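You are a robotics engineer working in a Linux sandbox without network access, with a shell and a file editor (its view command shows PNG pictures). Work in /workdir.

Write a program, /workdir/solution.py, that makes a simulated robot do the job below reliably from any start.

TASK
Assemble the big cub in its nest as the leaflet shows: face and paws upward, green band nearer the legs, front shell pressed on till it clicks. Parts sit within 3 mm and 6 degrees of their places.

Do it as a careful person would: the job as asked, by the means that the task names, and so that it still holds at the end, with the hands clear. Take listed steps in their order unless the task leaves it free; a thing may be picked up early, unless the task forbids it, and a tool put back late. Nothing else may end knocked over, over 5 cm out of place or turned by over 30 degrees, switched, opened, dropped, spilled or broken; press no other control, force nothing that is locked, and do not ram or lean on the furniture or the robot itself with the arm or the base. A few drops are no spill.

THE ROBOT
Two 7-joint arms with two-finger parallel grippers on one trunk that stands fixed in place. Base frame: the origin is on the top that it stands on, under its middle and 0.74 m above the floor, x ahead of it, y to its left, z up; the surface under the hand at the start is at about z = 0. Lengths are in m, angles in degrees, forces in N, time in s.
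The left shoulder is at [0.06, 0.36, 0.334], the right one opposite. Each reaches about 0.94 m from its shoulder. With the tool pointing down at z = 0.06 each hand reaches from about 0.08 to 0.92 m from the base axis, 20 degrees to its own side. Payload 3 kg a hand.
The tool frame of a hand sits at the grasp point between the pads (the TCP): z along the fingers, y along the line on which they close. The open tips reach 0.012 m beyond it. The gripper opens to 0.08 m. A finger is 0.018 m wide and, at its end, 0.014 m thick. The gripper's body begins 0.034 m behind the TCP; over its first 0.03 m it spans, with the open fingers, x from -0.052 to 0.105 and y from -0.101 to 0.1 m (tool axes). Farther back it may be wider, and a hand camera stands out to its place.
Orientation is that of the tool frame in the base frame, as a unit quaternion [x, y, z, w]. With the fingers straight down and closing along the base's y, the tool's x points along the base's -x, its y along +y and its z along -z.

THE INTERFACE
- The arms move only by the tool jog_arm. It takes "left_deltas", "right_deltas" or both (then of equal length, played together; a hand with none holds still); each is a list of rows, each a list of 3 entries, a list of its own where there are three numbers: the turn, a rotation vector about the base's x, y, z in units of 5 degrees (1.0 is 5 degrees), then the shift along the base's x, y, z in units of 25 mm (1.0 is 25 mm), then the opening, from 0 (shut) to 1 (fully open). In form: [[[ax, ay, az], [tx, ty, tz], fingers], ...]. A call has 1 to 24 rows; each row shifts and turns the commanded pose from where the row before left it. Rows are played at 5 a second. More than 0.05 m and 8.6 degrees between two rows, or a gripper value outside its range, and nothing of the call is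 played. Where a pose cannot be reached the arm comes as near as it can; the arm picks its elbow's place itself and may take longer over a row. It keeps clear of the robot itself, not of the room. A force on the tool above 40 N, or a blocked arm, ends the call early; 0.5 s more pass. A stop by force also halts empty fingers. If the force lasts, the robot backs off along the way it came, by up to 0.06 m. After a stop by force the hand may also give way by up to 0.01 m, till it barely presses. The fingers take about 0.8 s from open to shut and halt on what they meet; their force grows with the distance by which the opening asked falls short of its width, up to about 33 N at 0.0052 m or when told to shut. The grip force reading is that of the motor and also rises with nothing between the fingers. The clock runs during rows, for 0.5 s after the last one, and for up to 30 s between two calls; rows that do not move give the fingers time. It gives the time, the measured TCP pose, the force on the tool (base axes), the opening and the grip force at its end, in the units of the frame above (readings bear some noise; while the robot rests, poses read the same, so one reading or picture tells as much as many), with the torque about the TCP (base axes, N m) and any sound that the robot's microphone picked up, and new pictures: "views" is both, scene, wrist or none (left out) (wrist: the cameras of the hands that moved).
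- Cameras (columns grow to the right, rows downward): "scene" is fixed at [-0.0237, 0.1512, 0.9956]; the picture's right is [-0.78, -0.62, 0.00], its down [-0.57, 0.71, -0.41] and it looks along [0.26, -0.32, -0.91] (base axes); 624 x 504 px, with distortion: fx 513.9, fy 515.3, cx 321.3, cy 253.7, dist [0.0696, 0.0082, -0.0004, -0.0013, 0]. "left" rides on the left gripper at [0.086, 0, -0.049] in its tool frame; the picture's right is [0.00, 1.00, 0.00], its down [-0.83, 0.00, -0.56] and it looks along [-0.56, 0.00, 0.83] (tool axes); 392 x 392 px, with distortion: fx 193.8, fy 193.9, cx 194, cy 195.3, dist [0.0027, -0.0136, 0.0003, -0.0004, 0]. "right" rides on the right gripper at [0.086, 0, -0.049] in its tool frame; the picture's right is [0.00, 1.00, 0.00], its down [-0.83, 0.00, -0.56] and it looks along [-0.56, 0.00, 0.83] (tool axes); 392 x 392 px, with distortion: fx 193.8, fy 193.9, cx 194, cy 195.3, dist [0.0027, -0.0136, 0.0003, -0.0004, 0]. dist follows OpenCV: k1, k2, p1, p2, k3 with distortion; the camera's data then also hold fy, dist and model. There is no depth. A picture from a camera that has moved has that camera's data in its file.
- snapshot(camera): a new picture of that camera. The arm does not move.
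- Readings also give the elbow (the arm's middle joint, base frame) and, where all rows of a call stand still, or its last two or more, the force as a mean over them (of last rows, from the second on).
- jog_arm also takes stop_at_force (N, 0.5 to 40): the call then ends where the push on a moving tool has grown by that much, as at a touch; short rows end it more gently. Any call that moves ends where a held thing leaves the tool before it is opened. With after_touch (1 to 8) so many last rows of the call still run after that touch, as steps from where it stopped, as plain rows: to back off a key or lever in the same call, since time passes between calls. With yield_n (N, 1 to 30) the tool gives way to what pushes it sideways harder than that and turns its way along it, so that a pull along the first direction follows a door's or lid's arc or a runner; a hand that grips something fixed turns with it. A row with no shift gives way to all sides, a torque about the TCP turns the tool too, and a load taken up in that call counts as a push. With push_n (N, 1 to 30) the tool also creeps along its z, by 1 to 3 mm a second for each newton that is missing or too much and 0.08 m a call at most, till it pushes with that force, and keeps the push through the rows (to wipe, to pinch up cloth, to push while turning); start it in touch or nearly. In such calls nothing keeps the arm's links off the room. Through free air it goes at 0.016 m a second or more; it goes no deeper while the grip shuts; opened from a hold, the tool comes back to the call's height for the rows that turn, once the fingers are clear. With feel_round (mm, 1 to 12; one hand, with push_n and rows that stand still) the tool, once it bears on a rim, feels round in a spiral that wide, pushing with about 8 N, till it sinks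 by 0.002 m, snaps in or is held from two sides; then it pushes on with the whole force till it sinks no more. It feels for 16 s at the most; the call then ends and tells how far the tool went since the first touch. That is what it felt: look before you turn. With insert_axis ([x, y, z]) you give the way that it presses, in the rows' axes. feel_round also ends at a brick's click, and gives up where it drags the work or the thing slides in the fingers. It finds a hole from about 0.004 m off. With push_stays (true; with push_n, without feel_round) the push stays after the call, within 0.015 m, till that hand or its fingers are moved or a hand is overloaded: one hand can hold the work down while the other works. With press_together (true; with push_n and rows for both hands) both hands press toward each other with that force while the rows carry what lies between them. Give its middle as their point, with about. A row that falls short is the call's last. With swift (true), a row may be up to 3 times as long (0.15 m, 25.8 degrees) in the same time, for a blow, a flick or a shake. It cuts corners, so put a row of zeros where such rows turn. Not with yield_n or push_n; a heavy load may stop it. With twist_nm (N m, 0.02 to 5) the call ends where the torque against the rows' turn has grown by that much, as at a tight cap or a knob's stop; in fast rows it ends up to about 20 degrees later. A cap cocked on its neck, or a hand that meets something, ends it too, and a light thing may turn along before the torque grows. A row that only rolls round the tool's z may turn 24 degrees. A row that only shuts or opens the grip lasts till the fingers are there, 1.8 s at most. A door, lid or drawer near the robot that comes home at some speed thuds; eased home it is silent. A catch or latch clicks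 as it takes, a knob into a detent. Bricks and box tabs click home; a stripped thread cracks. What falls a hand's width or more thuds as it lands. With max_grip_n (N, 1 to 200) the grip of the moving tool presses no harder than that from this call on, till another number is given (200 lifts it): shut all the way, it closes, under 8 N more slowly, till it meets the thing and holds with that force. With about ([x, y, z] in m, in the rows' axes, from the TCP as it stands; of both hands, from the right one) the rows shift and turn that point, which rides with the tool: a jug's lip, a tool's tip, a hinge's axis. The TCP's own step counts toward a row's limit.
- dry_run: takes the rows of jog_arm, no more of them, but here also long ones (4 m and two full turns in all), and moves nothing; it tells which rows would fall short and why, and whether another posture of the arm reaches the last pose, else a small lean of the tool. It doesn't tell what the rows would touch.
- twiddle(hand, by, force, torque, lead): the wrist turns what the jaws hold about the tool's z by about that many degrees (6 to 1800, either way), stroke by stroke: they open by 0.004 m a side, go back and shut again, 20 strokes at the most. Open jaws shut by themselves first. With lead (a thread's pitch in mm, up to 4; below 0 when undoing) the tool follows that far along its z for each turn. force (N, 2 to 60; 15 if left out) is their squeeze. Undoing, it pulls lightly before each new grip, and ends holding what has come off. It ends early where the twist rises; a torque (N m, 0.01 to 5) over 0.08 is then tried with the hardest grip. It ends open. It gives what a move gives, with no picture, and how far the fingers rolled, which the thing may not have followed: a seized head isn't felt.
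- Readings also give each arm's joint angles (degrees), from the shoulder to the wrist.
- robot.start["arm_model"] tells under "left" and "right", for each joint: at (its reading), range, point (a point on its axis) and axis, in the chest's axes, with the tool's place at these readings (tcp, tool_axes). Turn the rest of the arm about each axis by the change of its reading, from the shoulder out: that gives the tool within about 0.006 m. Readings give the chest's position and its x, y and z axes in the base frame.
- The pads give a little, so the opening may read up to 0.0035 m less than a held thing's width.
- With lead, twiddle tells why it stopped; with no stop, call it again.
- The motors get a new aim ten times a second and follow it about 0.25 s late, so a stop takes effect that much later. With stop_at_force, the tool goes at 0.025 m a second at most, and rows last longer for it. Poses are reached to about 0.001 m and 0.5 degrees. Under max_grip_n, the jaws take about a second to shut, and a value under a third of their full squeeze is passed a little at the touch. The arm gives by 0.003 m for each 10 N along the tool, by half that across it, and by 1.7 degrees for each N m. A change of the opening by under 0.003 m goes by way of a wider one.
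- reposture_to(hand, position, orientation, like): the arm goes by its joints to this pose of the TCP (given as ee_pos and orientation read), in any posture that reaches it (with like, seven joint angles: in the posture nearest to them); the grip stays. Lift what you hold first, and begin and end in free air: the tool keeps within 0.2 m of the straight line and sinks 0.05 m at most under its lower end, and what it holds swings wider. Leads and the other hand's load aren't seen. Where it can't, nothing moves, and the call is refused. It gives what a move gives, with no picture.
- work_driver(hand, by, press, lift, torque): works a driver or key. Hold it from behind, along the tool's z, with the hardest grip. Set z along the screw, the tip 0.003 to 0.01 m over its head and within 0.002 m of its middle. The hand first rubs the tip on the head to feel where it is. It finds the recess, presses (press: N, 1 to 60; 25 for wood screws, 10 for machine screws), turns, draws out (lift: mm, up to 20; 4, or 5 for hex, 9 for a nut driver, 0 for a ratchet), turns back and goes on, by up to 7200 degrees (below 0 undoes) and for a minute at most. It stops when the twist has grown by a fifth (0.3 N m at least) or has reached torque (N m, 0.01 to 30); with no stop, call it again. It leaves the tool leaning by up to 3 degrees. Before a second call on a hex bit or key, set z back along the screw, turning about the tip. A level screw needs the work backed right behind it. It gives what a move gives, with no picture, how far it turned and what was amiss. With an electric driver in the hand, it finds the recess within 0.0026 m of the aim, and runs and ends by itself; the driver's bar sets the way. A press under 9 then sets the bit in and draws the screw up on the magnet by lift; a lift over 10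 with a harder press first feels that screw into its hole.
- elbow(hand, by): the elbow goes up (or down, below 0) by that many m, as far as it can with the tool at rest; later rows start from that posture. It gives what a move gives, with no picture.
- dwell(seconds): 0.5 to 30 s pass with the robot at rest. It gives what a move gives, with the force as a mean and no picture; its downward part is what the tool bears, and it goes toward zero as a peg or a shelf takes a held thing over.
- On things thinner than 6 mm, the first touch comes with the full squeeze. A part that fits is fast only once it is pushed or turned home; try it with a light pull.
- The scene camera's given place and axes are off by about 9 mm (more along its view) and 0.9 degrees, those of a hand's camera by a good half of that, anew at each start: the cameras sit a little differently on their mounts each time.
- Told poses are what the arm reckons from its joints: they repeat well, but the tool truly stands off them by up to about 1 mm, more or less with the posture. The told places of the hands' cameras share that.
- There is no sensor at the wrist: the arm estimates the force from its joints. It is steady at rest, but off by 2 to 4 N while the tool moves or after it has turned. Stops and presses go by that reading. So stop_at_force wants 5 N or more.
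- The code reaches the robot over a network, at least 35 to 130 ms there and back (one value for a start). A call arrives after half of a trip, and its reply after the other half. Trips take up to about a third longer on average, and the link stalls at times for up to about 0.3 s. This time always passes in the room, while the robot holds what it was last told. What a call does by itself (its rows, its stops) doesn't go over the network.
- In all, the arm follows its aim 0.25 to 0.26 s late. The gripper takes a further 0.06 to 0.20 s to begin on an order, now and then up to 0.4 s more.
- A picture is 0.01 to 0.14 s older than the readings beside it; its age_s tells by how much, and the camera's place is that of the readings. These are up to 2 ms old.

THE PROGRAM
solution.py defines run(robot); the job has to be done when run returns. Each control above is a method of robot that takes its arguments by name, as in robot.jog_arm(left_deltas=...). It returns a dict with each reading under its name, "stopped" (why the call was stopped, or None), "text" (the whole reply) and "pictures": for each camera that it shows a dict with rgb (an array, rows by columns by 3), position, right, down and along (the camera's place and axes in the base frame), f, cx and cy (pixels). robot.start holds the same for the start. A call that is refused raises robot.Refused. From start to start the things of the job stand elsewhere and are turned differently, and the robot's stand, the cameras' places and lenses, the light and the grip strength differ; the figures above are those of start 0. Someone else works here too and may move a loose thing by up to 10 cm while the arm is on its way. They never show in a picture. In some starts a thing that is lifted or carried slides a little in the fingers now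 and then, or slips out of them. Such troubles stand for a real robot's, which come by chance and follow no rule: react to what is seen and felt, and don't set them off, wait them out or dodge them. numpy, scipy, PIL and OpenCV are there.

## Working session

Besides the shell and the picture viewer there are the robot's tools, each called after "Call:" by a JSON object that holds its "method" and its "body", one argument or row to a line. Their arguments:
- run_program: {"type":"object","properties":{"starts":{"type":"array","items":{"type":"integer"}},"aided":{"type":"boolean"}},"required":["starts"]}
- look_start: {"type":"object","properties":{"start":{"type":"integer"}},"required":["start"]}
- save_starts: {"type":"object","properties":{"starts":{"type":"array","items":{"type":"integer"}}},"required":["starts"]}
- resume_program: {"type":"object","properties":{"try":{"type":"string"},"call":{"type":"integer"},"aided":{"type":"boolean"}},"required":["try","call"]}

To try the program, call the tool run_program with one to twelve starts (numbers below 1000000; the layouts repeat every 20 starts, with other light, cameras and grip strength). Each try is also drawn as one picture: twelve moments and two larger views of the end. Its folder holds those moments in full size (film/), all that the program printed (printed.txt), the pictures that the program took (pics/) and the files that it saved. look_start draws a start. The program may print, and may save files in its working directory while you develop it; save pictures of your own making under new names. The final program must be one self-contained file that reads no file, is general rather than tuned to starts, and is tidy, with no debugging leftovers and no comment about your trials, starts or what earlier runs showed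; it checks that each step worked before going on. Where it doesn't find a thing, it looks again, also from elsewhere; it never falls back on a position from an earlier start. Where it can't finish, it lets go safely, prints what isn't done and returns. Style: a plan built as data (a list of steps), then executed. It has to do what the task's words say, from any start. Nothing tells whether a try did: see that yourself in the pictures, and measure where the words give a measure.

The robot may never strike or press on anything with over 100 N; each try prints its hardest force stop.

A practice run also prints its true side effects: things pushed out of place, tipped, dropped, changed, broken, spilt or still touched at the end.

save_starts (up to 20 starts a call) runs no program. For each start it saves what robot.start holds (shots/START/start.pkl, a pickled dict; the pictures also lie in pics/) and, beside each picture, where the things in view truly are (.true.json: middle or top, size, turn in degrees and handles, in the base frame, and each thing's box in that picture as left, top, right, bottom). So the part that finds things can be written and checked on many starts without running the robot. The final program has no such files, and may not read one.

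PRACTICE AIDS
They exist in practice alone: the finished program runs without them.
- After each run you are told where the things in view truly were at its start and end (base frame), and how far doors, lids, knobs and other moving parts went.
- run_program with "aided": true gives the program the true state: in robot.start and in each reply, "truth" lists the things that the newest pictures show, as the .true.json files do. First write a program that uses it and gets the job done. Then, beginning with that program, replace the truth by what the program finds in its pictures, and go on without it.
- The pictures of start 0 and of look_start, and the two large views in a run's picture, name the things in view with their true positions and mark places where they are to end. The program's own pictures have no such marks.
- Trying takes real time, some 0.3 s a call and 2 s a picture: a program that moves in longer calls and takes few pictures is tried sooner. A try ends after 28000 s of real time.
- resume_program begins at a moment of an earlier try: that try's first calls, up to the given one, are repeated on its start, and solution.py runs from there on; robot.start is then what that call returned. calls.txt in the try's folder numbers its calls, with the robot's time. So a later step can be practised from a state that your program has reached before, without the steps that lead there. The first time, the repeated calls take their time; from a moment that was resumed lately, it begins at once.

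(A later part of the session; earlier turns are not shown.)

View /workdir/v/sc0.png

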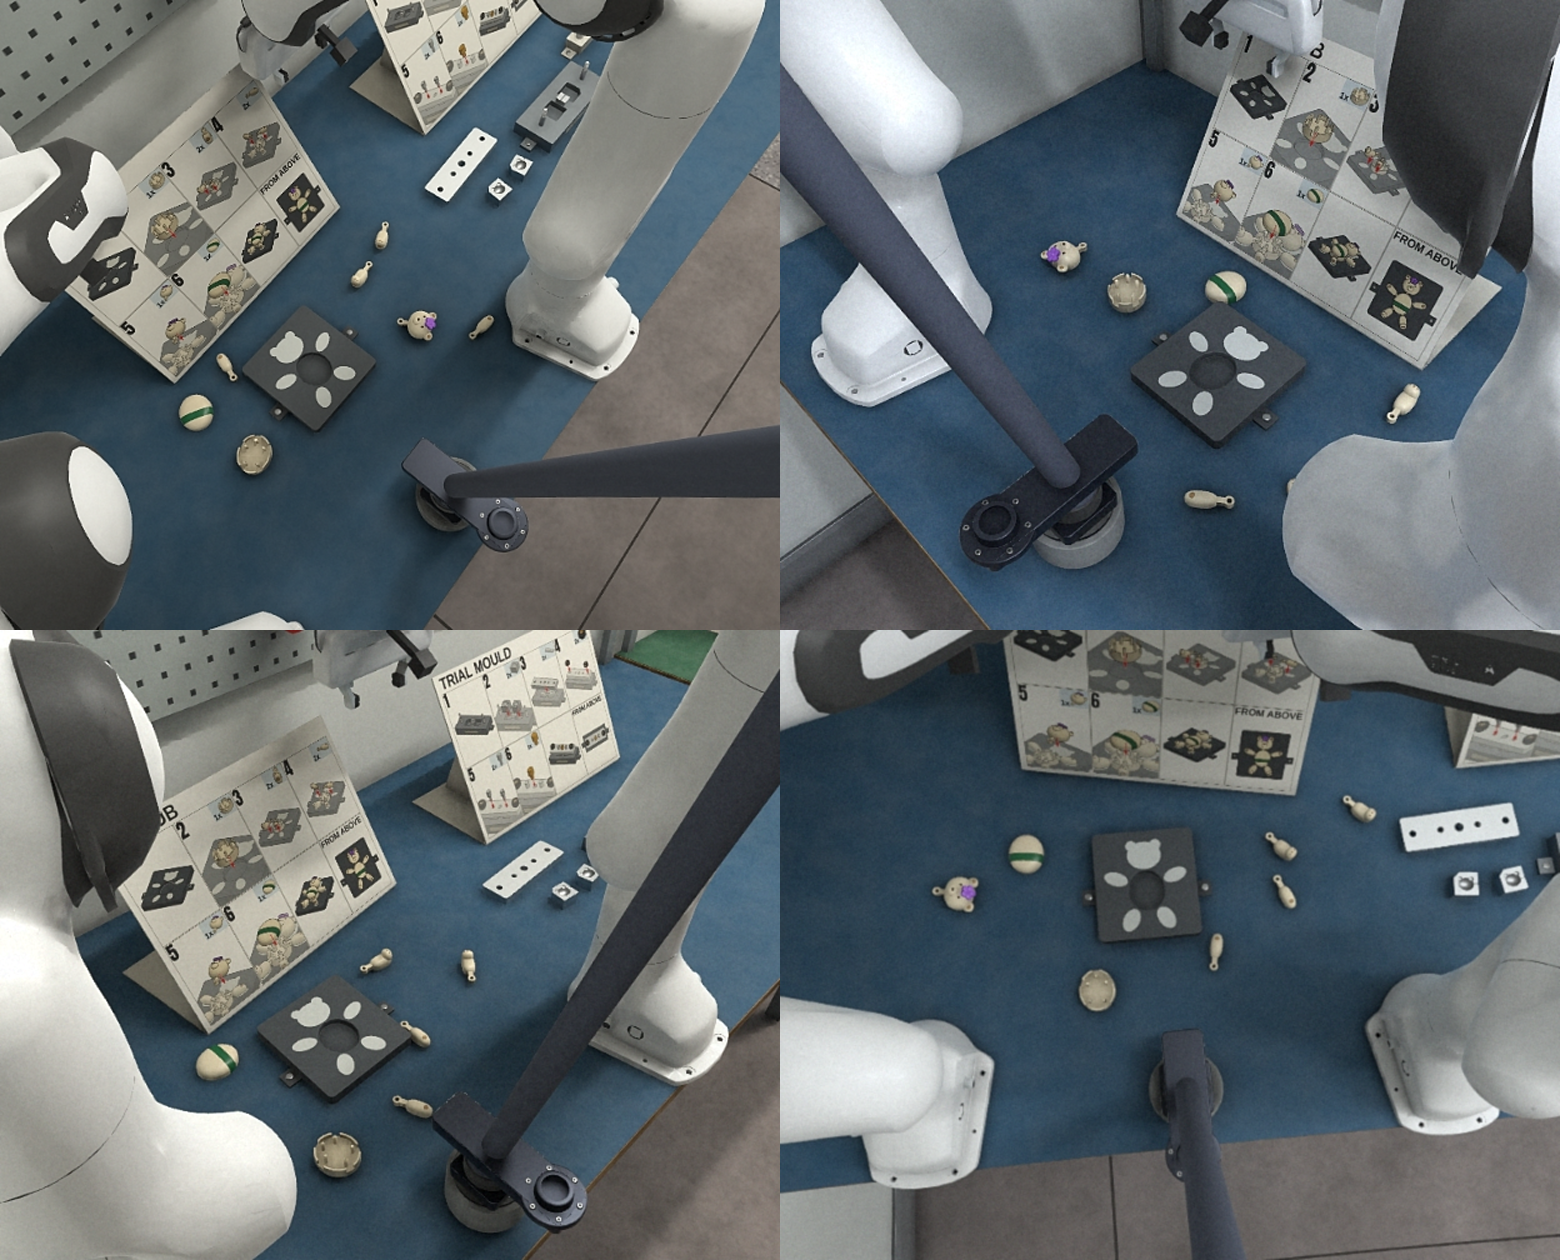

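View /workdir/v/sc1.png

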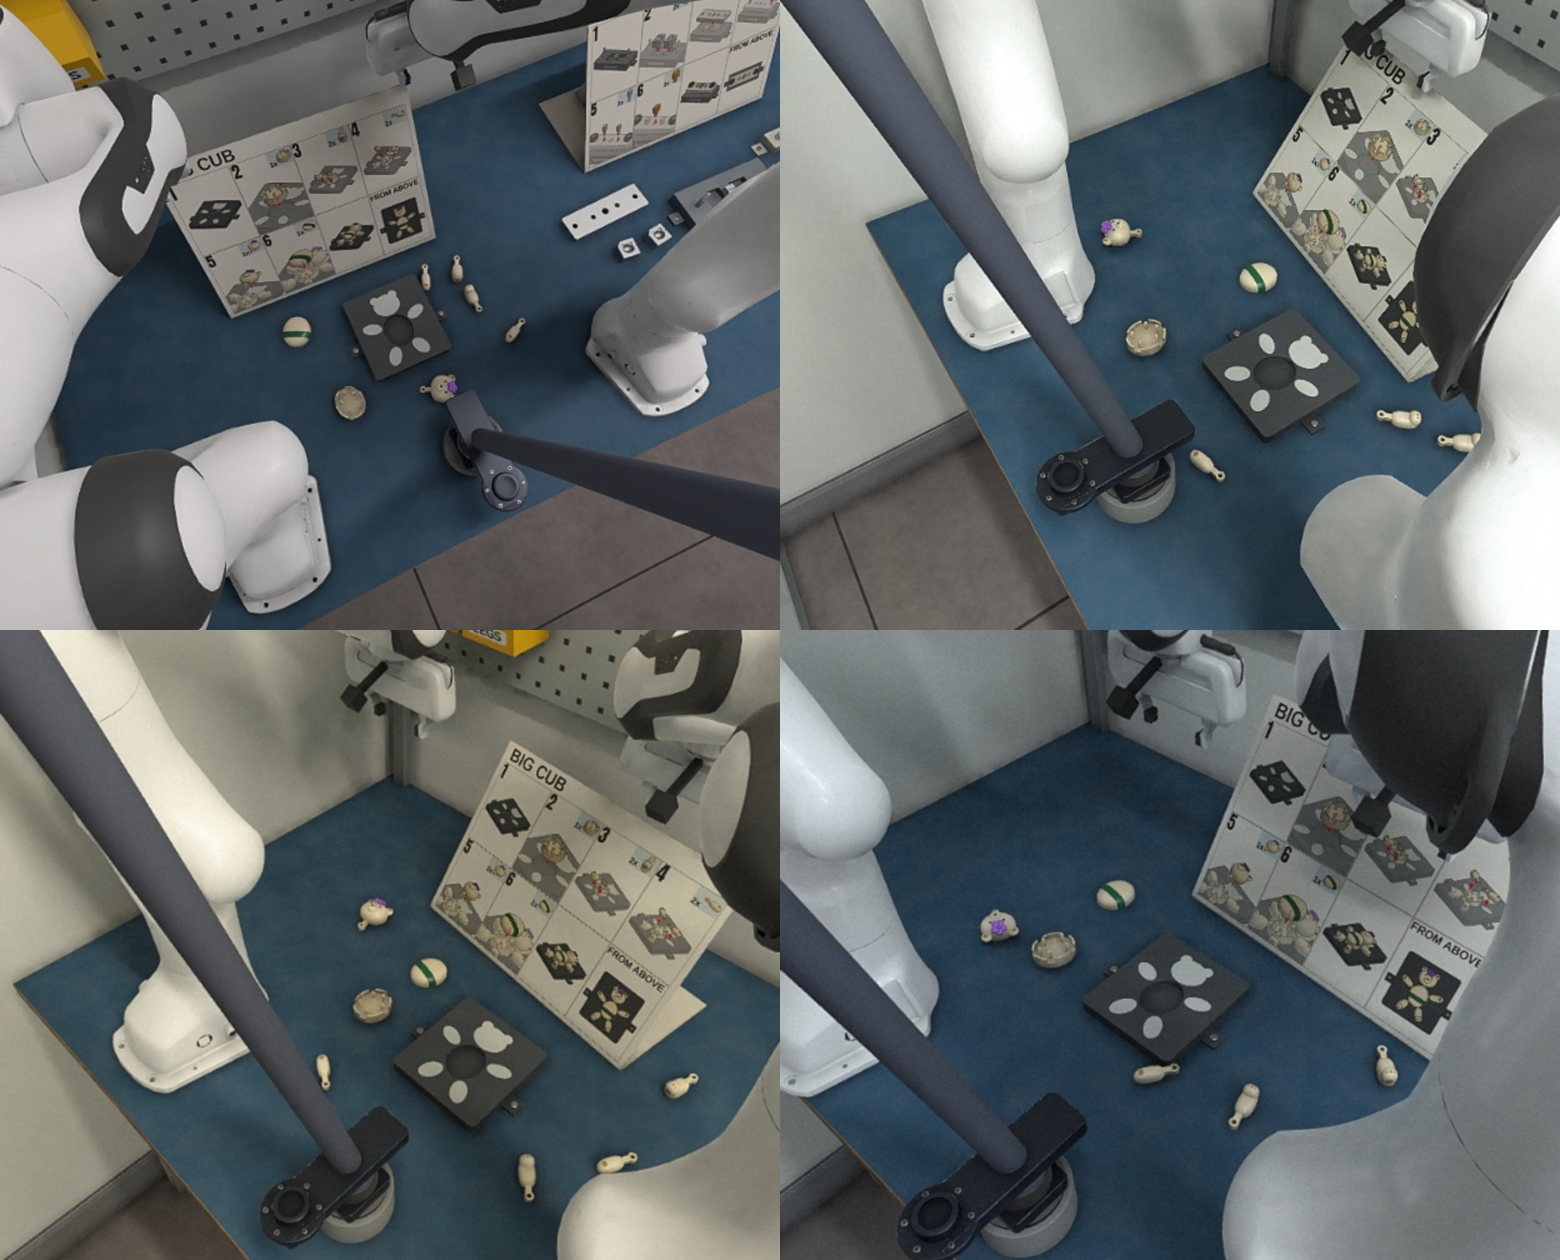

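View /workdir/v/sc3.png

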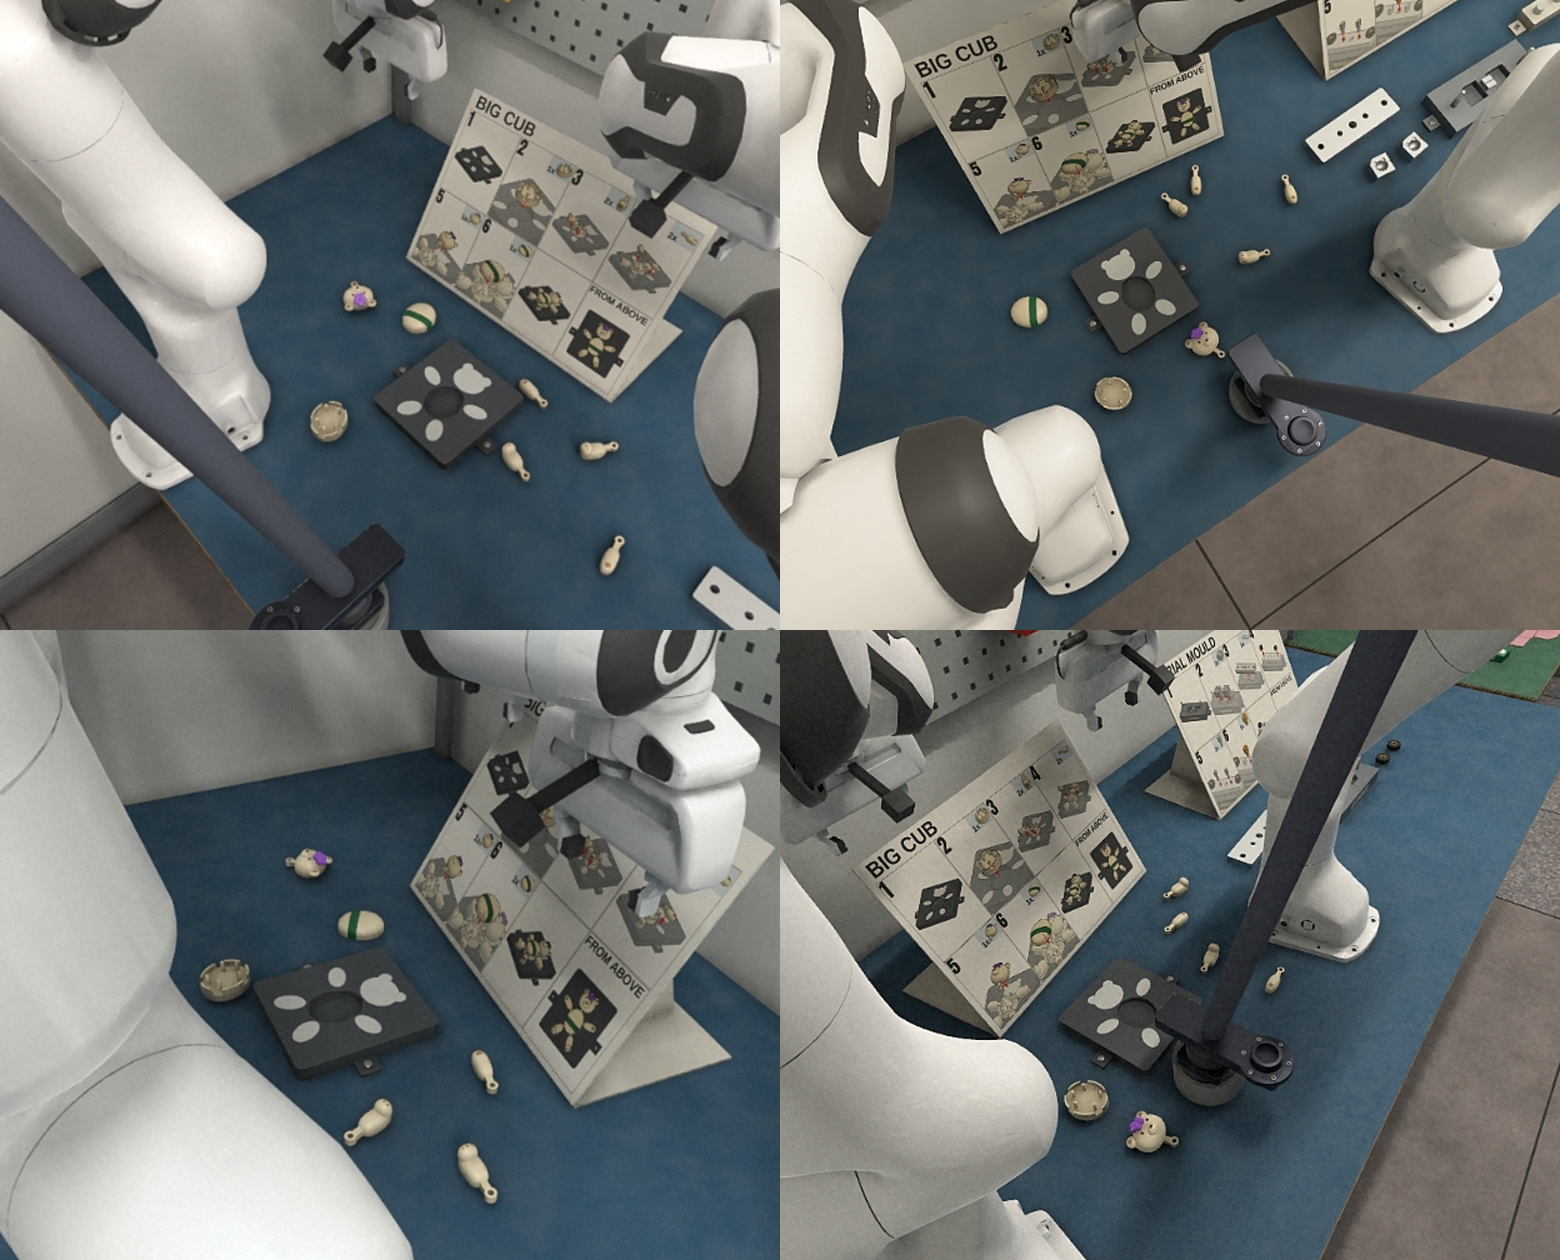

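```bash
cd /workdir; python3 -c "
import pickle, numpy as np
for i in range(20):
    d=pickle.load(open(f'shots/{i}/start.pkl','rb'))
    p=d['pictures']
    print(i,d['left_ee_pos'],d['left_orientation'],d['right_ee_pos'],d['right_orientation'],d['chest position'],'scene',p['scene']['position'],p['scene']['f'],p['left']['f'],p['right']['f'],p['left']['rgb'].shape, d['left_joint angles'])
"
```

```text
0 [0.5596, 0.1063, 0.2602] [0.0, 1.0, 0.0, 0.0] [0.5659, -0.346, 0.2487] [0.0, 1.0, 0.0, 0.001] [0.0001, 0.0001, 0.3342] scene [-0.0237  0.1512  0.9956] 513.9 193.8 193.8 (392, 392, 3) [22.4, 6.7, 4.6, 121.2, -0.7, 52.1, 27.4]
1 [0.5099, 0.2316, 0.2459] [0.0, 1.0, 0.0, 0.0] [0.4459, -0.1916, 0.2464] [0.0, 1.0, 0.0, 0.001] [0.0, -0.0001, 0.3339] scene [-0.1982 -0.3661  0.7704] 630.6 193.8 193.8 (392, 392, 3) [-7.4, -7.4, 23.2, 140.3, 4.0, 46.6, 12.9]
2 [0.5392, 0.1861, 0.2976] [0.0, 1.0, 0.0, 0.0] [0.5327, -0.3277, 0.3316] [0.0, 1.0, 0.0, 0.0] [-0.0, 0.0001, 0.3341] scene [-0.2424  0.3781  0.8487] 606.5 193.8 193.8 (392, 392, 3) [15.2, -4.2, 4.6, 128.8, 0.4, 55.4, 19.6]
3 [0.5225, 0.1852, 0.3147] [0.0, 1.0, 0.0, 0.0] [0.4538, -0.1717, 0.3319] [0.0, 1.0, 0.0, 0.0] [-0.0001, 0.0001, 0.334] scene [-0.0049  0.0195  1.0162] 558.1 193.8 193.8 (392, 392, 3) [15.8, -7.9, 4.8, 130.4, 0.8, 57.5, 20.1]
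4 [0.452, 0.3288, 0.3244] [0.0, 1.0, -0.002, 0.0] [0.5203, -0.1571, 0.3001] [0.001, 1.0, 0.0, 0.0] [0.0001, -0.0001, 0.3339] scene [-0.0566  0.1565  0.97  ] 441.7 193.8 193.8 (392, 392, 3) [3.2, -26.6, 1.2, 146.9, 0.9, 59.8, 3.8]
5 [0.5525, 0.2053, 0.2811] [0.0, 1.0, 0.0, 0.0] [0.4958, -0.2692, 0.2805] [0.0, 1.0, 0.0, 0.0] [0.0001, -0.0001, 0.3339] scene [-0.1726 -0.3671  0.8537] 590.6 193.8 193.8 (392, 392, 3) [12.8, -2.0, 4.6, 128.9, 0.2, 53.1, 17.3]
6 [0.5044, 0.4219, 0.2795] [0.0, 1.0, 0.0, 0.0] [0.538, -0.0482, 0.3116] [0.0, 1.0, 0.0, 0.001] [-0.0, -0.0001, 0.3341] scene [-0.2313 -0.3157  0.8511] 581.4 193.8 193.8 (392, 392, 3) [-8.8, -13.1, 0.9, 141.6, 0.3, 51.6, -8.1]
7 [0.505, 0.2423, 0.2477] [0.001, 1.0, 0.0, 0.0] [0.4726, -0.1101, 0.2674] [0.0, 1.0, 0.0, 0.0] [-0.0002, -0.0001, 0.3339] scene [-0.1691 -0.3522  0.7416] 598.8 193.8 193.8 (392, 392, 3) [-3.3, -8.7, 18.0, 141.6, 3.7, 46.6, 12.0]
8 [0.5546, 0.111, 0.3043] [-0.001, 1.0, 0.0, 0.001] [0.4515, -0.3288, 0.3212] [0.0, 1.0, -0.001, 0.0] [-0.0001, -0.0, 0.334] scene [ 3.680e-02 -7.000e-04  9.473e-01] 616.6 193.8 193.8 (392, 392, 3) [22.1, 2.5, 4.7, 119.7, -0.3, 57.7, 27.0]
9 [0.5631, 0.3663, 0.2776] [0.0, 1.0, 0.0, 0.0] [0.5404, -0.0889, 0.2491] [0.0, 1.0, 0.001, -0.001] [-0.0, -0.0002, 0.334] scene [0.0866 0.1726 0.9685] 583.8 193.8 193.8 (392, 392, 3) [-0.9, -3.9, 0.2, 131.7, 0.0, 52.2, -0.8]
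10 [0.5428, 0.1743, 0.2772] [0.0, 1.0, 0.0, 0.0] [0.5368, -0.2222, 0.3059] [0.001, 1.0, 0.0, -0.001] [0.0, 0.0, 0.3338] scene [ 0.148  -0.5991  0.8005] 672.1 193.8 193.8 (392, 392, 3) [16.0, -1.5, 5.0, 128.9, 0.2, 52.6, 20.9]
11 [0.4756, 0.2912, 0.3353] [-0.002, 1.0, -0.003, 0.001] [0.5077, -0.1369, 0.3434] [0.0, 1.0, 0.0, 0.0] [-0.0, 0.0001, 0.3341] scene [-0.0564  0.0934  0.958 ] 476.2 193.8 193.8 (392, 392, 3) [7.2, -22.2, 2.0, 141.4, 1.1, 60.7, 8.7]
12 [0.4899, 0.4593, 0.3066] [0.001, 1.0, 0.001, 0.0] [0.4842, -0.0315, 0.3433] [0.0, 1.0, -0.001, -0.001] [-0.0001, -0.0, 0.334] scene [-0.1658 -0.2609  0.8942] 591.4 193.8 193.8 (392, 392, 3) [-13.0, -16.6, 0.0, 140.6, -0.2, 55.9, -13.0]
13 [0.4882, 0.3063, 0.3435] [0.001, 1.0, -0.001, -0.002] [0.4744, -0.1022, 0.2553] [0.0, 1.0, 0.0, 0.0] [-0.0001, -0.0, 0.334] scene [-0.0289  0.1852  1.0255] 513.8 193.8 193.8 (392, 392, 3) [4.7, -20.5, 2.2, 138.6, 1.0, 62.1, 6.2]
14 [0.5623, 0.1882, 0.269] [0.0, 1.0, 0.0, 0.0] [0.4546, -0.1698, 0.2634] [0.001, 1.0, 0.0, 0.0] [0.0, -0.0, 0.334] scene [ 0.057  -0.5839  0.609 ] 641.4 193.8 193.8 (392, 392, 3) [13.8, 1.3, 5.0, 126.8, -0.1, 51.9, 18.9]
15 [0.4799, 0.0716, 0.2742] [0.0, 1.0, 0.0, 0.0] [0.3738, -0.3094, 0.3006] [0.0, 1.0, 0.0, 0.0] [0.0001, 0.0, 0.334] scene [-0.2326  0.4138  0.7791] 496.5 193.8 193.8 (392, 392, 3) [30.1, -2.5, 4.4, 130.6, 0.2, 51.9, 34.3]
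16 [0.5242, 0.1962, 0.312] [0.0, 1.0, 0.0, 0.0] [0.4774, -0.2483, 0.2788] [0.001, 1.0, 0.0, 0.001] [0.0001, -0.0002, 0.334] scene [-0.0475  0.0556  0.9879] 518.5 193.8 193.8 (392, 392, 3) [14.4, -8.1, 4.9, 131.1, 0.8, 57.0, 18.8]
17 [0.5122, 0.2254, 0.2909] [0.0, 1.0, 0.0, 0.0] [0.5308, -0.1777, 0.2687] [0.0, 1.0, 0.0, 0.0] [0.0, -0.0002, 0.334] scene [-0.0089 -0.1802  0.9443] 422.9 193.8 193.8 (392, 392, 3) [10.3, -10.2, 6.1, 136.5, 1.3, 53.6, 15.6]
18 [0.5161, 0.2156, 0.2442] [0.0, 1.0, 0.0, 0.0] [0.5491, -0.1692, 0.3246] [0.001, 1.0, 0.0, 0.0] [0.0, -0.0001, 0.334] scene [-0.0292  0.1724  1.0227] 423.5 193.8 193.8 (392, 392, 3) [-13.2, -5.7, 30.7, 138.4, 4.0, 46.6, 14.6]
19 [0.5305, 0.3606, 0.3127] [0.0, 1.0, 0.0, 0.0] [0.4771, -0.0904, 0.3056] [0.002, 1.0, 0.0, 0.0] [-0.0, 0.0, 0.3341] scene [-0.0063 -0.0477  0.9875] 381.9 193.8 193.8 (392, 392, 3) [-2.3, -11.9, 2.1, 135.0, 0.5, 56.9, -0.6]
```

```bash
mkdir -p /workdir/dev; cd /workdir; cat > dev/base.py <<'EOF'
import numpy as np, pickle, os, sys
from scipy.spatial.transform import Rotation as Rot
CAM_P=np.array([0.086,0,-0.049])
DOWN=np.diag([-1.,1,-1])
def rz(a): return Rot.from_euler('z',a,degrees=True).as_matrix()
def ry(a): return Rot.from_euler('y',a,degrees=True).as_matrix()
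def rx(a): return Rot.from_euler('x',a,degrees=True).as_matrix()
class Bot:
    def __init__(s,robot):
        s.r=robot; s.last=dict(robot.start); s.op={h:min(1,robot.start[h+'_opening']/0.08) for h in('left','right')}; s.log=[]
    def pose(s,h):
        return np.array(s.last[h+'_ee_pos']),Rot.from_quat(s.last[h+'_orientation']).as_matrix()
    def jog(s,h,rows,**k):
        k.setdefault('views','none')
        o=s.r.jog_arm(**{h+'_deltas':rows},**k); s.last.update(o)
        if o['stopped']: print('STOP',o['stopped'])
        return o
    def move(s,h,p,R=None,op=None,step=0.04,ang=7.5,**k):
        p0,R0=s.pose(h)
        if R is None:R=R0
        if op is not None:s.op[h]=op
        d=np.array(p)-p0; w=Rot.from_matrix(R@R0.T).as_rotvec(degrees=True)
        n=int(max(1,np.ceil(np.linalg.norm(d)/step),np.ceil(np.linalg.norm(w)/ang)))
        row=[(w/n/5).tolist(),(d/n/0.025).tolist(),float(s.op[h])]
        while n>0:
            m=min(n,24);n-=m
            o=s.jog(h,[row]*m,**k)
            if o['stopped']:break
        return o
    def snap(s,h,tag=''):
        o=s.r.snapshot(camera=h); s.last.update(o)
        pic=dict(o['pictures'][h]); 
        if h!='scene': pic['tool']=s.pose(h); pic['opening']=s.last[h+'_opening']; pic['joints']=s.last[h+'_joint angles']
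        pic['tag']=tag; pic['cam']=h; pic['truth']=o.get('truth')
        s.log.append(pic); return pic
    def save(s): pickle.dump(s.log,open('log.pkl','wb'))
EOF
cat > dev/e1.py <<'EOF'
def run(robot):
    b=Bot(robot)
    print(os.getcwd(), os.path.exists('/workdir/dev/base.py'))
    print(robot.start.get('truth'))
    print([x for x in dir(robot) if not x.startswith('_')])
    o=b.move('left',[0.35,0.1,0.3]); print(o['text'])
    o=b.move('right',[0.35,-0.4,0.35]); print(o['text'])
    # leaflet
    R=ry(-21)@DOWN
    n=np.array([-0.82,0,0.57])
    for (u,v) in [(0.08,0.62),(-0.02,0.62),(-0.125,0.62),(-0.23,0.62),(-0.23,0.25),(-0.125,0.25),(-0.02,0.25),(0.08,0.25)]:
        c=np.array([0.457+0.19*v,u,0.265*v])+n*0.14
        o=b.move('left',c-R@CAM_P,R)
        print(c-R@CAM_P,b.pose('left')[0])
        b.snap('left','leaf')
    b.move('left',[0.3,0.05,0.2],DOWN)
    b.snap('left','over')
    b.snap('scene')
    print(b.last['text'])
    b.save()
EOF
cat dev/base.py dev/e1.py > solution.py
```

```text
(no output)
```

Call:
{"method": "run_program", "body": {
  "starts": [0],
  "aided": true
}}

```text
start 0: the program ran to its end; ended at 16 s after 21 calls; force stops 0; side effects: none; picture: runs/002_start0/film.png
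truly, at the start (base frame, m): back shell middle [0.269, 0.138, 0.014], turned -148.0 degrees; big cub arm middle [0.404, 0.064, 0.009], turned -106.0 degrees; big cub arm middle [0.122, -0.251, 0.009], turned 173.0 degrees; big cub leg middle [0.342, -0.203, 0.014], turned 7.0 degrees; big cub leg middle [0.364, -0.286, 0.014], turned 27.0 degrees; big cub head middle [0.211, -0.186, 0.018], turned 117.0 degrees; front shell middle [0.391, 0.147, 0.009], turned -118.0 degrees; big cub leaflet middle [0.554, -0.072, 0.133], turned -88.0 degrees; top plate middle [0.345, -0.495, 0.007], turned -87.0 degrees; trial mould leaflet middle [0.539, -0.72, 0.133], turned -90.0 degrees; cavity insert middle [0.255, -0.487, 0.011], turned -96.0 degrees; cavity insert middle [0.255, -0.555, 0.011], turned -82.0 degrees
truly, at the end (base frame, m): back shell middle [0.269, 0.138, 0.014], turned -148.0 degrees; big cub arm middle [0.404, 0.064, 0.009], turned -106.0 degrees; big cub arm middle [0.122, -0.251, 0.009], turned 173.0 degrees; big cub leg middle [0.342, -0.203, 0.014], turned 7.0 degrees; big cub leg middle [0.364, -0.286, 0.014], turned 27.0 degrees; big cub head middle [0.211, -0.186, 0.018], turned 117.0 degrees; front shell middle [0.391, 0.147, 0.009], turned -118.0 degrees; big cub leaflet middle [0.554, -0.072, 0.133], turned -88.0 degrees; top plate middle [0.345, -0.495, 0.007], turned -87.0 degrees; cavity insert middle [0.255, -0.487, 0.011], turned -96.0 degrees; cavity insert middle [0.255, -0.555, 0.011], turned -82.0 degrees
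]}, {'name': 'trial mould leaflet', 'centre': [0.539, -0.72, 0.133], 'size': [0.42, 0.193, 0.265], 'yaw': -90.0, 'tilt': 0, 'foot_top_z': [0.0, 0.265]}, {'name': 'cavity insert', 'centre': [0.255, -0.487, 0.011], 'size': [0.034, 0.034, 0.022], 'yaw': -96.0, 'tilt': 0, 'foot_top_z': [0.0, 0.022]}, {'name': 'cavity insert', 'centre': [0.255, -0.555, 0.011], 'size': [0.034, 0.034, 0.022], 'yaw': -82.0, 'tilt': 0, 'foot_top_z': [0.0, 0.022]}]
['Refused', 'start']
time: 1.8
left_ee_pos: [0.3505, 0.1005, 0.2998]
left_orientation: [0.0, 1.0, 0.0, 0.002]
left_ft_force: [0.3, 0.2, -1.2]
left_moment: [-0.19, -0.12, 0.06]
left_opening: 0.0799
left_finger_force: 0.1
left_joint angles: [29.6, -26.3, 11.9, 149.9, 6.2, 55.8, 36.8]
left_elbow: [-0.0071, 0.3779, 0.653]
right_ee_pos: [0.5659, -0.346, 0.2486]
right_orientation: [0.0, 1.0, 0.0, 0.0]
right_ft_force: [-0.1, -0.2, 0.5]
right_moment: [0.17, 0.26, -0.15]
right_opening: 0.0799
right_finger_force: 0.0
right_joint angles: [1.4, -0.9, 0.2, 132.9, 0.0, 47.9, 1.6]
right_elbow: [0.137, -0.358, 0.6509]
left joints allow a turn about the tool's z of: [300.0, -120.0]
chest position: [0.0001, 0.0001, 0.3342]
chest axes: [[1.0, 0.0001, 0.0], [-0.0001, 1.0, 0.0], [0.0, 0.0, 1.0]]
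time: 3.7
left_ee_pos: [0.3504, 0.1004, 0.2998]
left_orientation: [0.0, 1.0, 0.0, 0.0]
left_ft_force: [-0.1, 0.1, -0.8]
left_moment: [-0.17, -0.04, 0.0]
left_opening: 0.0799
left_finger_force: 0.2
left_joint angles: [29.6, -26.2, 11.9, 149.8, 6.3, 56.1, 36.7]
left_elbow: [-0.0071, 0.3779, 0.653]
right_ee_pos: [0.3497, -0.3992, 0.3498]
right_orientation: [0.0, 1.0, 0.0, 0.003]
right_ft_force: [1.8, 0.2, -0.1]
right_moment: [0.03, 0.29, -0.2]
right_opening: 0.0799
right_finger_force: 0.0
right_joint angles: [-3.1, -49.6, -4.0, 158.3, -3.2, 71.0, -4.7]
right_elbow: [-0.1279, -0.355, 0.6008]
right joints allow a turn about the tool's z of: [180.0, -260.0]
chest position: [0.0001, 0.0001, 0.3342]
chest axes: [[1.0, 0.0, 0.0], [0.0, 1.0, 0.0], [0.0, 0.0, 1.0]]
[0.55784795 0.08       0.2291742 ] [0.5583 0.0803 0.2281]
[ 0.55784795 -0.02        0.2291742 ] [ 0.5568 -0.0209  0.23  ]
[ 0.55784795 -0.125       0.2291742 ] [ 0.5581 -0.1241  0.2297]
[ 0.55784795 -0.23        0.2291742 ] [ 0.5575 -0.2302  0.2286]
[ 0.48754795 -0.23        0.1311242 ] [ 0.488  -0.2296  0.1318]
[ 0.48754795 -0.125       0.1311242 ] [ 0.4872 -0.1251  0.13  ]
[ 0.48754795 -0.02        0.1311242 ] [ 0.4878 -0.0198  0.1324]
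[0.48754795 0.08       0.1311242 ] [0.4868 0.0793 0.131 ]
taken
```

```bash
cd /workdir; ls -R runs/002_start0; head -c 300 runs/002_start0/printed.txt; cat runs/002_start0/calls.txt | head -30; python3 -c "
import pickle,cv2,numpy as np
L=pickle.load(open('runs/002_start0/log.pkl','rb'))
ims=[cv2.resize(np.ascontiguousarray(p['rgb'][::-1,::-1,::-1]),None,fx=2,fy=2,interpolation=cv2.INTER_CUBIC) for p in L[:8]]
cv2.imwrite('v/a.png',np.vstack([np.hstack(ims[0:2]),np.hstack(ims[2:4])]))
cv2.imwrite('v/b.png',np.vstack([np.hstack([ims[7],ims[6]]),np.hstack([ims[5],ims[4]])]))
"
```

```text
runs/002_start0:
calls.txt
film
film.png
log.pkl
pics
printed.txt
solution.py

runs/002_start0/film:
00_0s.png
01_0s.png
02_6s.png
03_6s.png
04_6s.png
05_12s.png
06_12s.png
07_16s.png
08_16s.png
09_16s.png
10_16s.png
11_16s.png

runs/002_start0/pics:
000_left.json
000_left.png
000_right.json
000_right.png
000_scene.json
000_scene.png
005_left.json
005_left.png
007_left.json
007_left.png
009_left.json
009_left.png
011_left.json
011_left.png
013_left.json
013_left.png
016_left.json
016_left.png
018_left.json
018_left.png
020_left.json
020_left.png
022_left.json
022_left.png
023_scene.json
023_scene.png
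/workdir/runs/002_start0 True
[{'name': 'back shell', 'centre': [0.269, 0.138, 0.014], 'size': [0.05, 0.058, 0.027], 'yaw': -148.0, 'tilt': 0, 'foot_top_z': [0.0, 0.027]}, {'name': 'big cub arm', 'centre': [0.404, 0.064, 0.009], 'size': [0.017, 0.053, 0.018], 'yaw': -106.0, 'tilt': 3, 'foot_top_z': 1 1.8 s jog_arm
2 3.7 s jog_arm
3 5.5 s jog_arm
4 5.6 s snapshot
5 6.8 s jog_arm
6 6.8 s snapshot
7 7.9 s jog_arm
8 8.0 s snapshot
9 9.2 s jog_arm
10 9.3 s snapshot
11 10.4 s jog_arm
12 10.5 s snapshot
13 11.6 s jog_arm
14 11.7 s snapshot
15 12.8 s jog_arm
16 12.9 s snapshot
17 14.0 s jog_arm
18 14.1 s snapshot
19 16.0 s jog_arm
20 16.0 s snapshot
21 16.1 s snapshot
```

View /workdir/v/a.png

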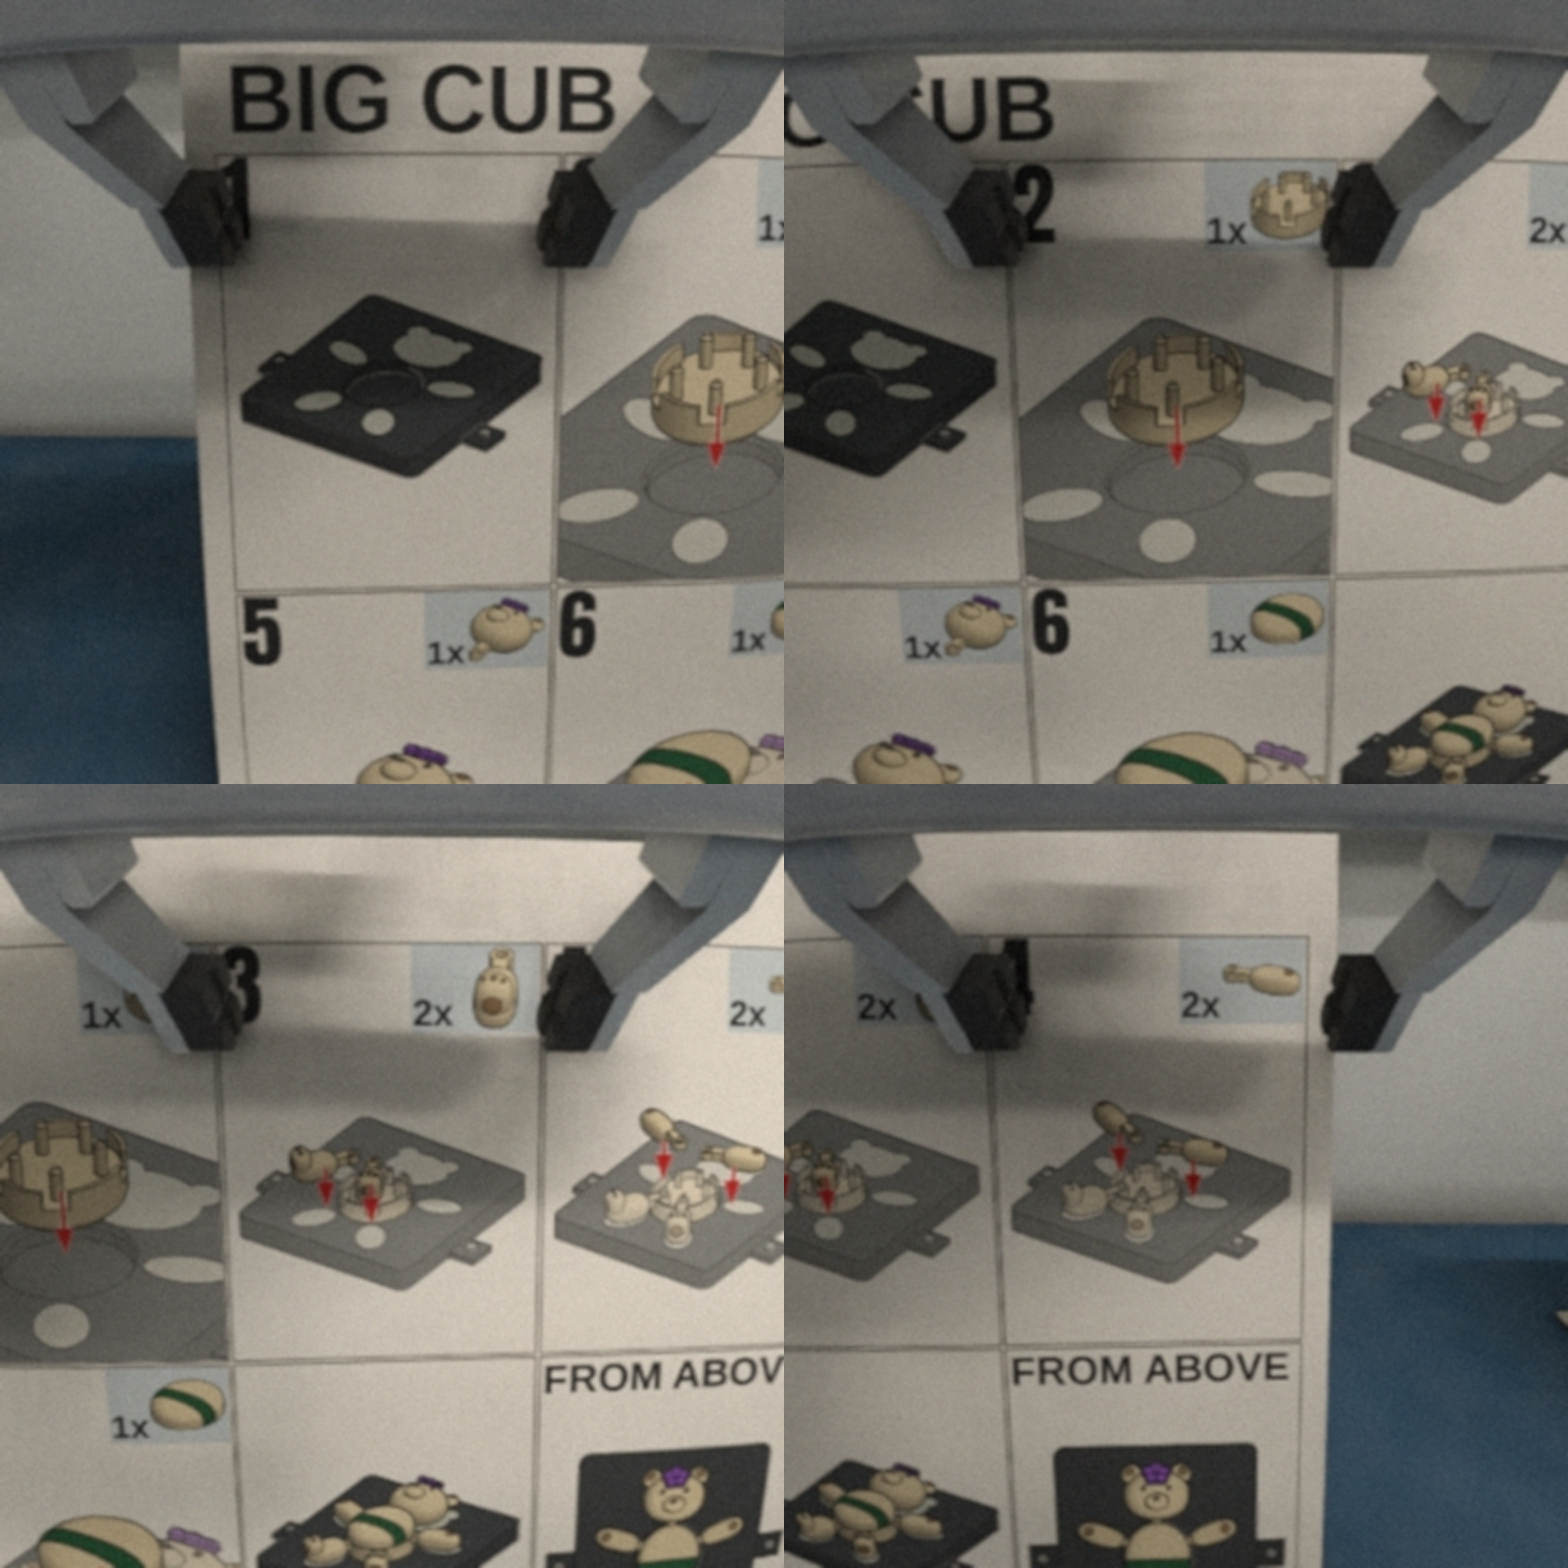

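View /workdir/v/b.png

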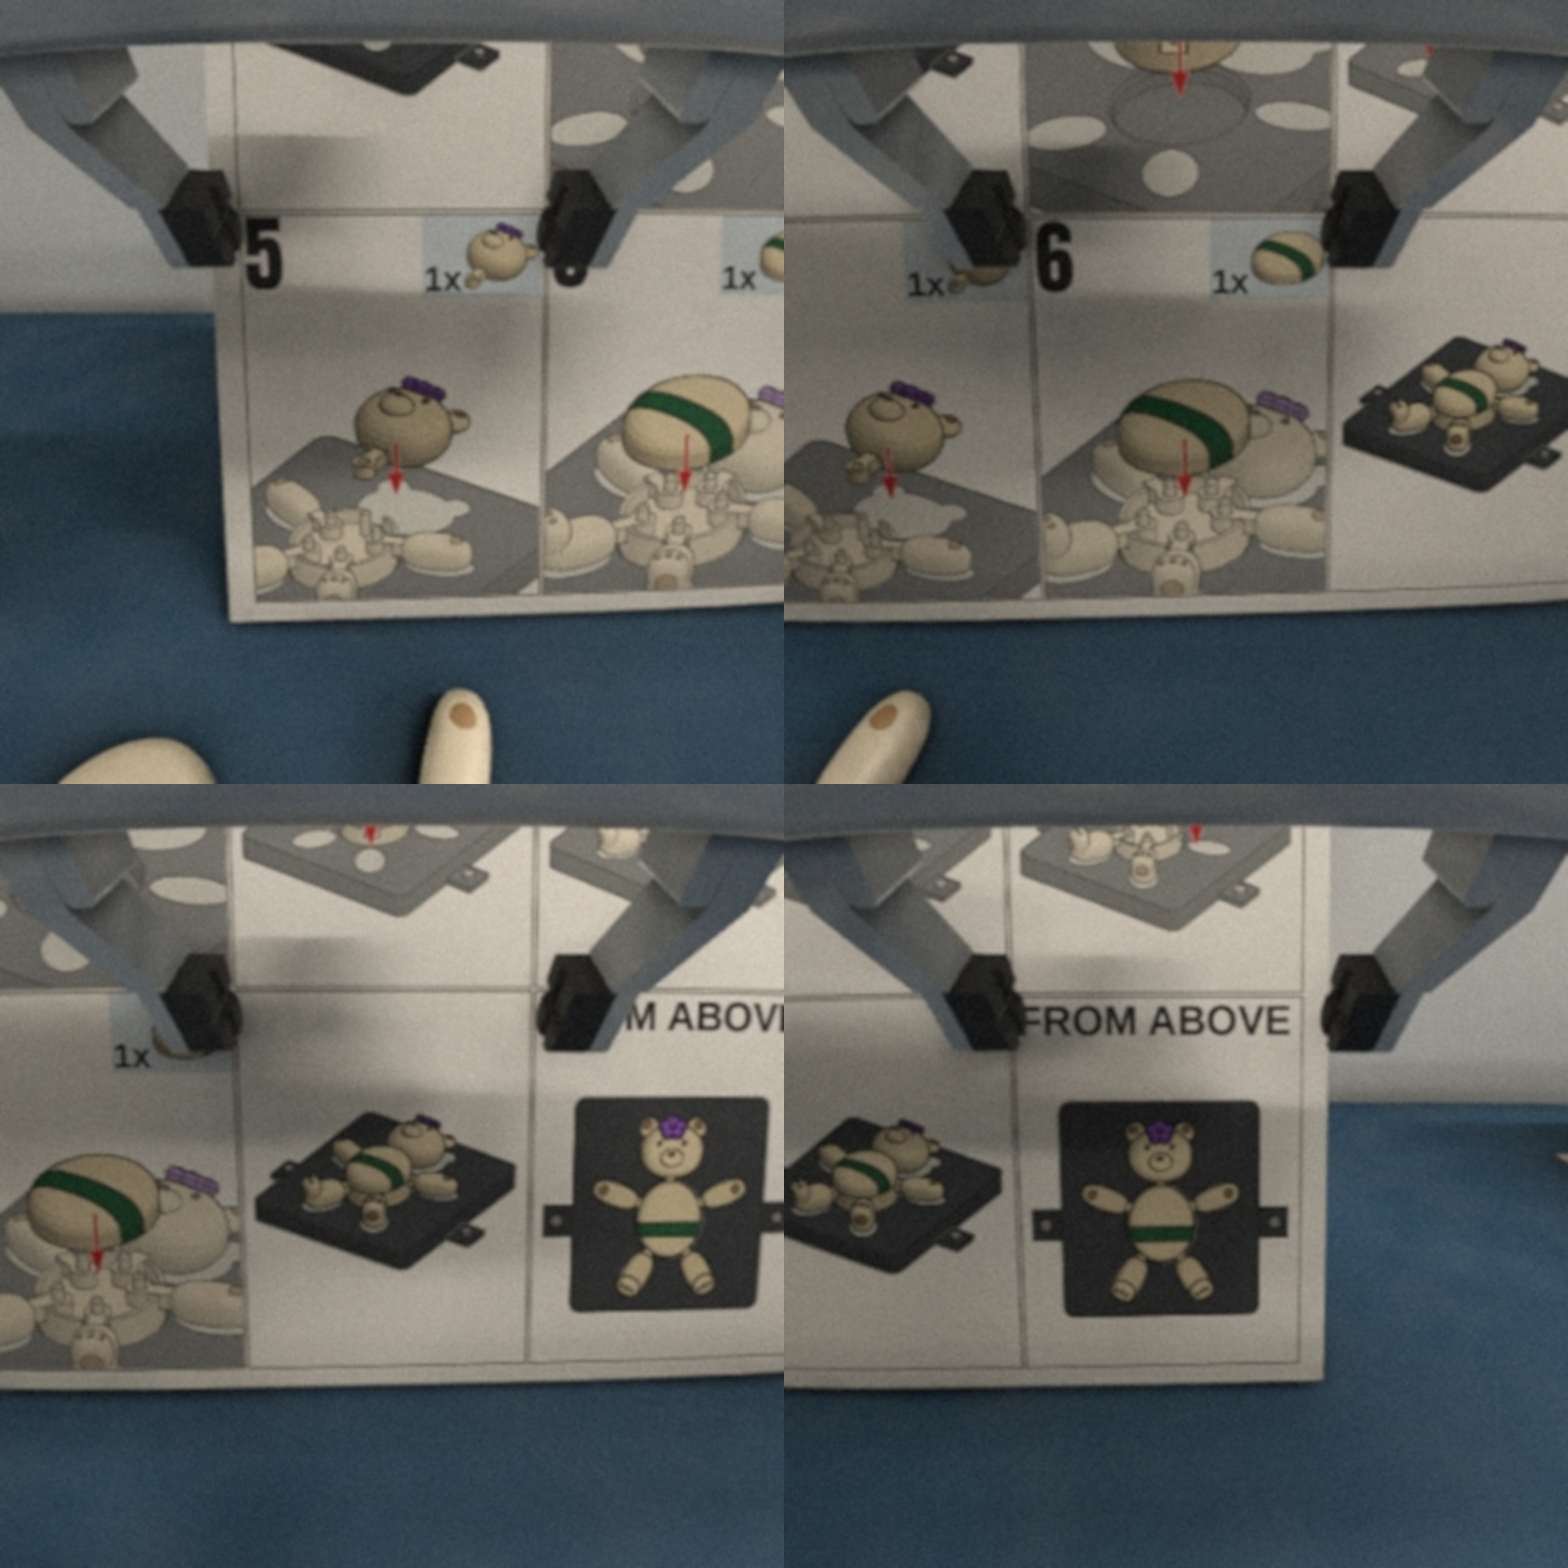

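```bash
cd /workdir; python3 -c "
import cv2, numpy as np
rows=[]
for c in ['left','right']:
    ims=[cv2.imread(f'shots/{i}/pics/000_{c}.png')[230:392,40:190] for i in range(20)]
    for i,im in enumerate(ims): cv2.putText(im,c[0]+str(i),(2,14),0,0.5,(0,0,255),1)
    rows+= [np.hstack(ims[:10]),np.hstack(ims[10:])]
cv2.imwrite('v/a.png',np.vstack(rows))
"
```

```text
(no output)
```

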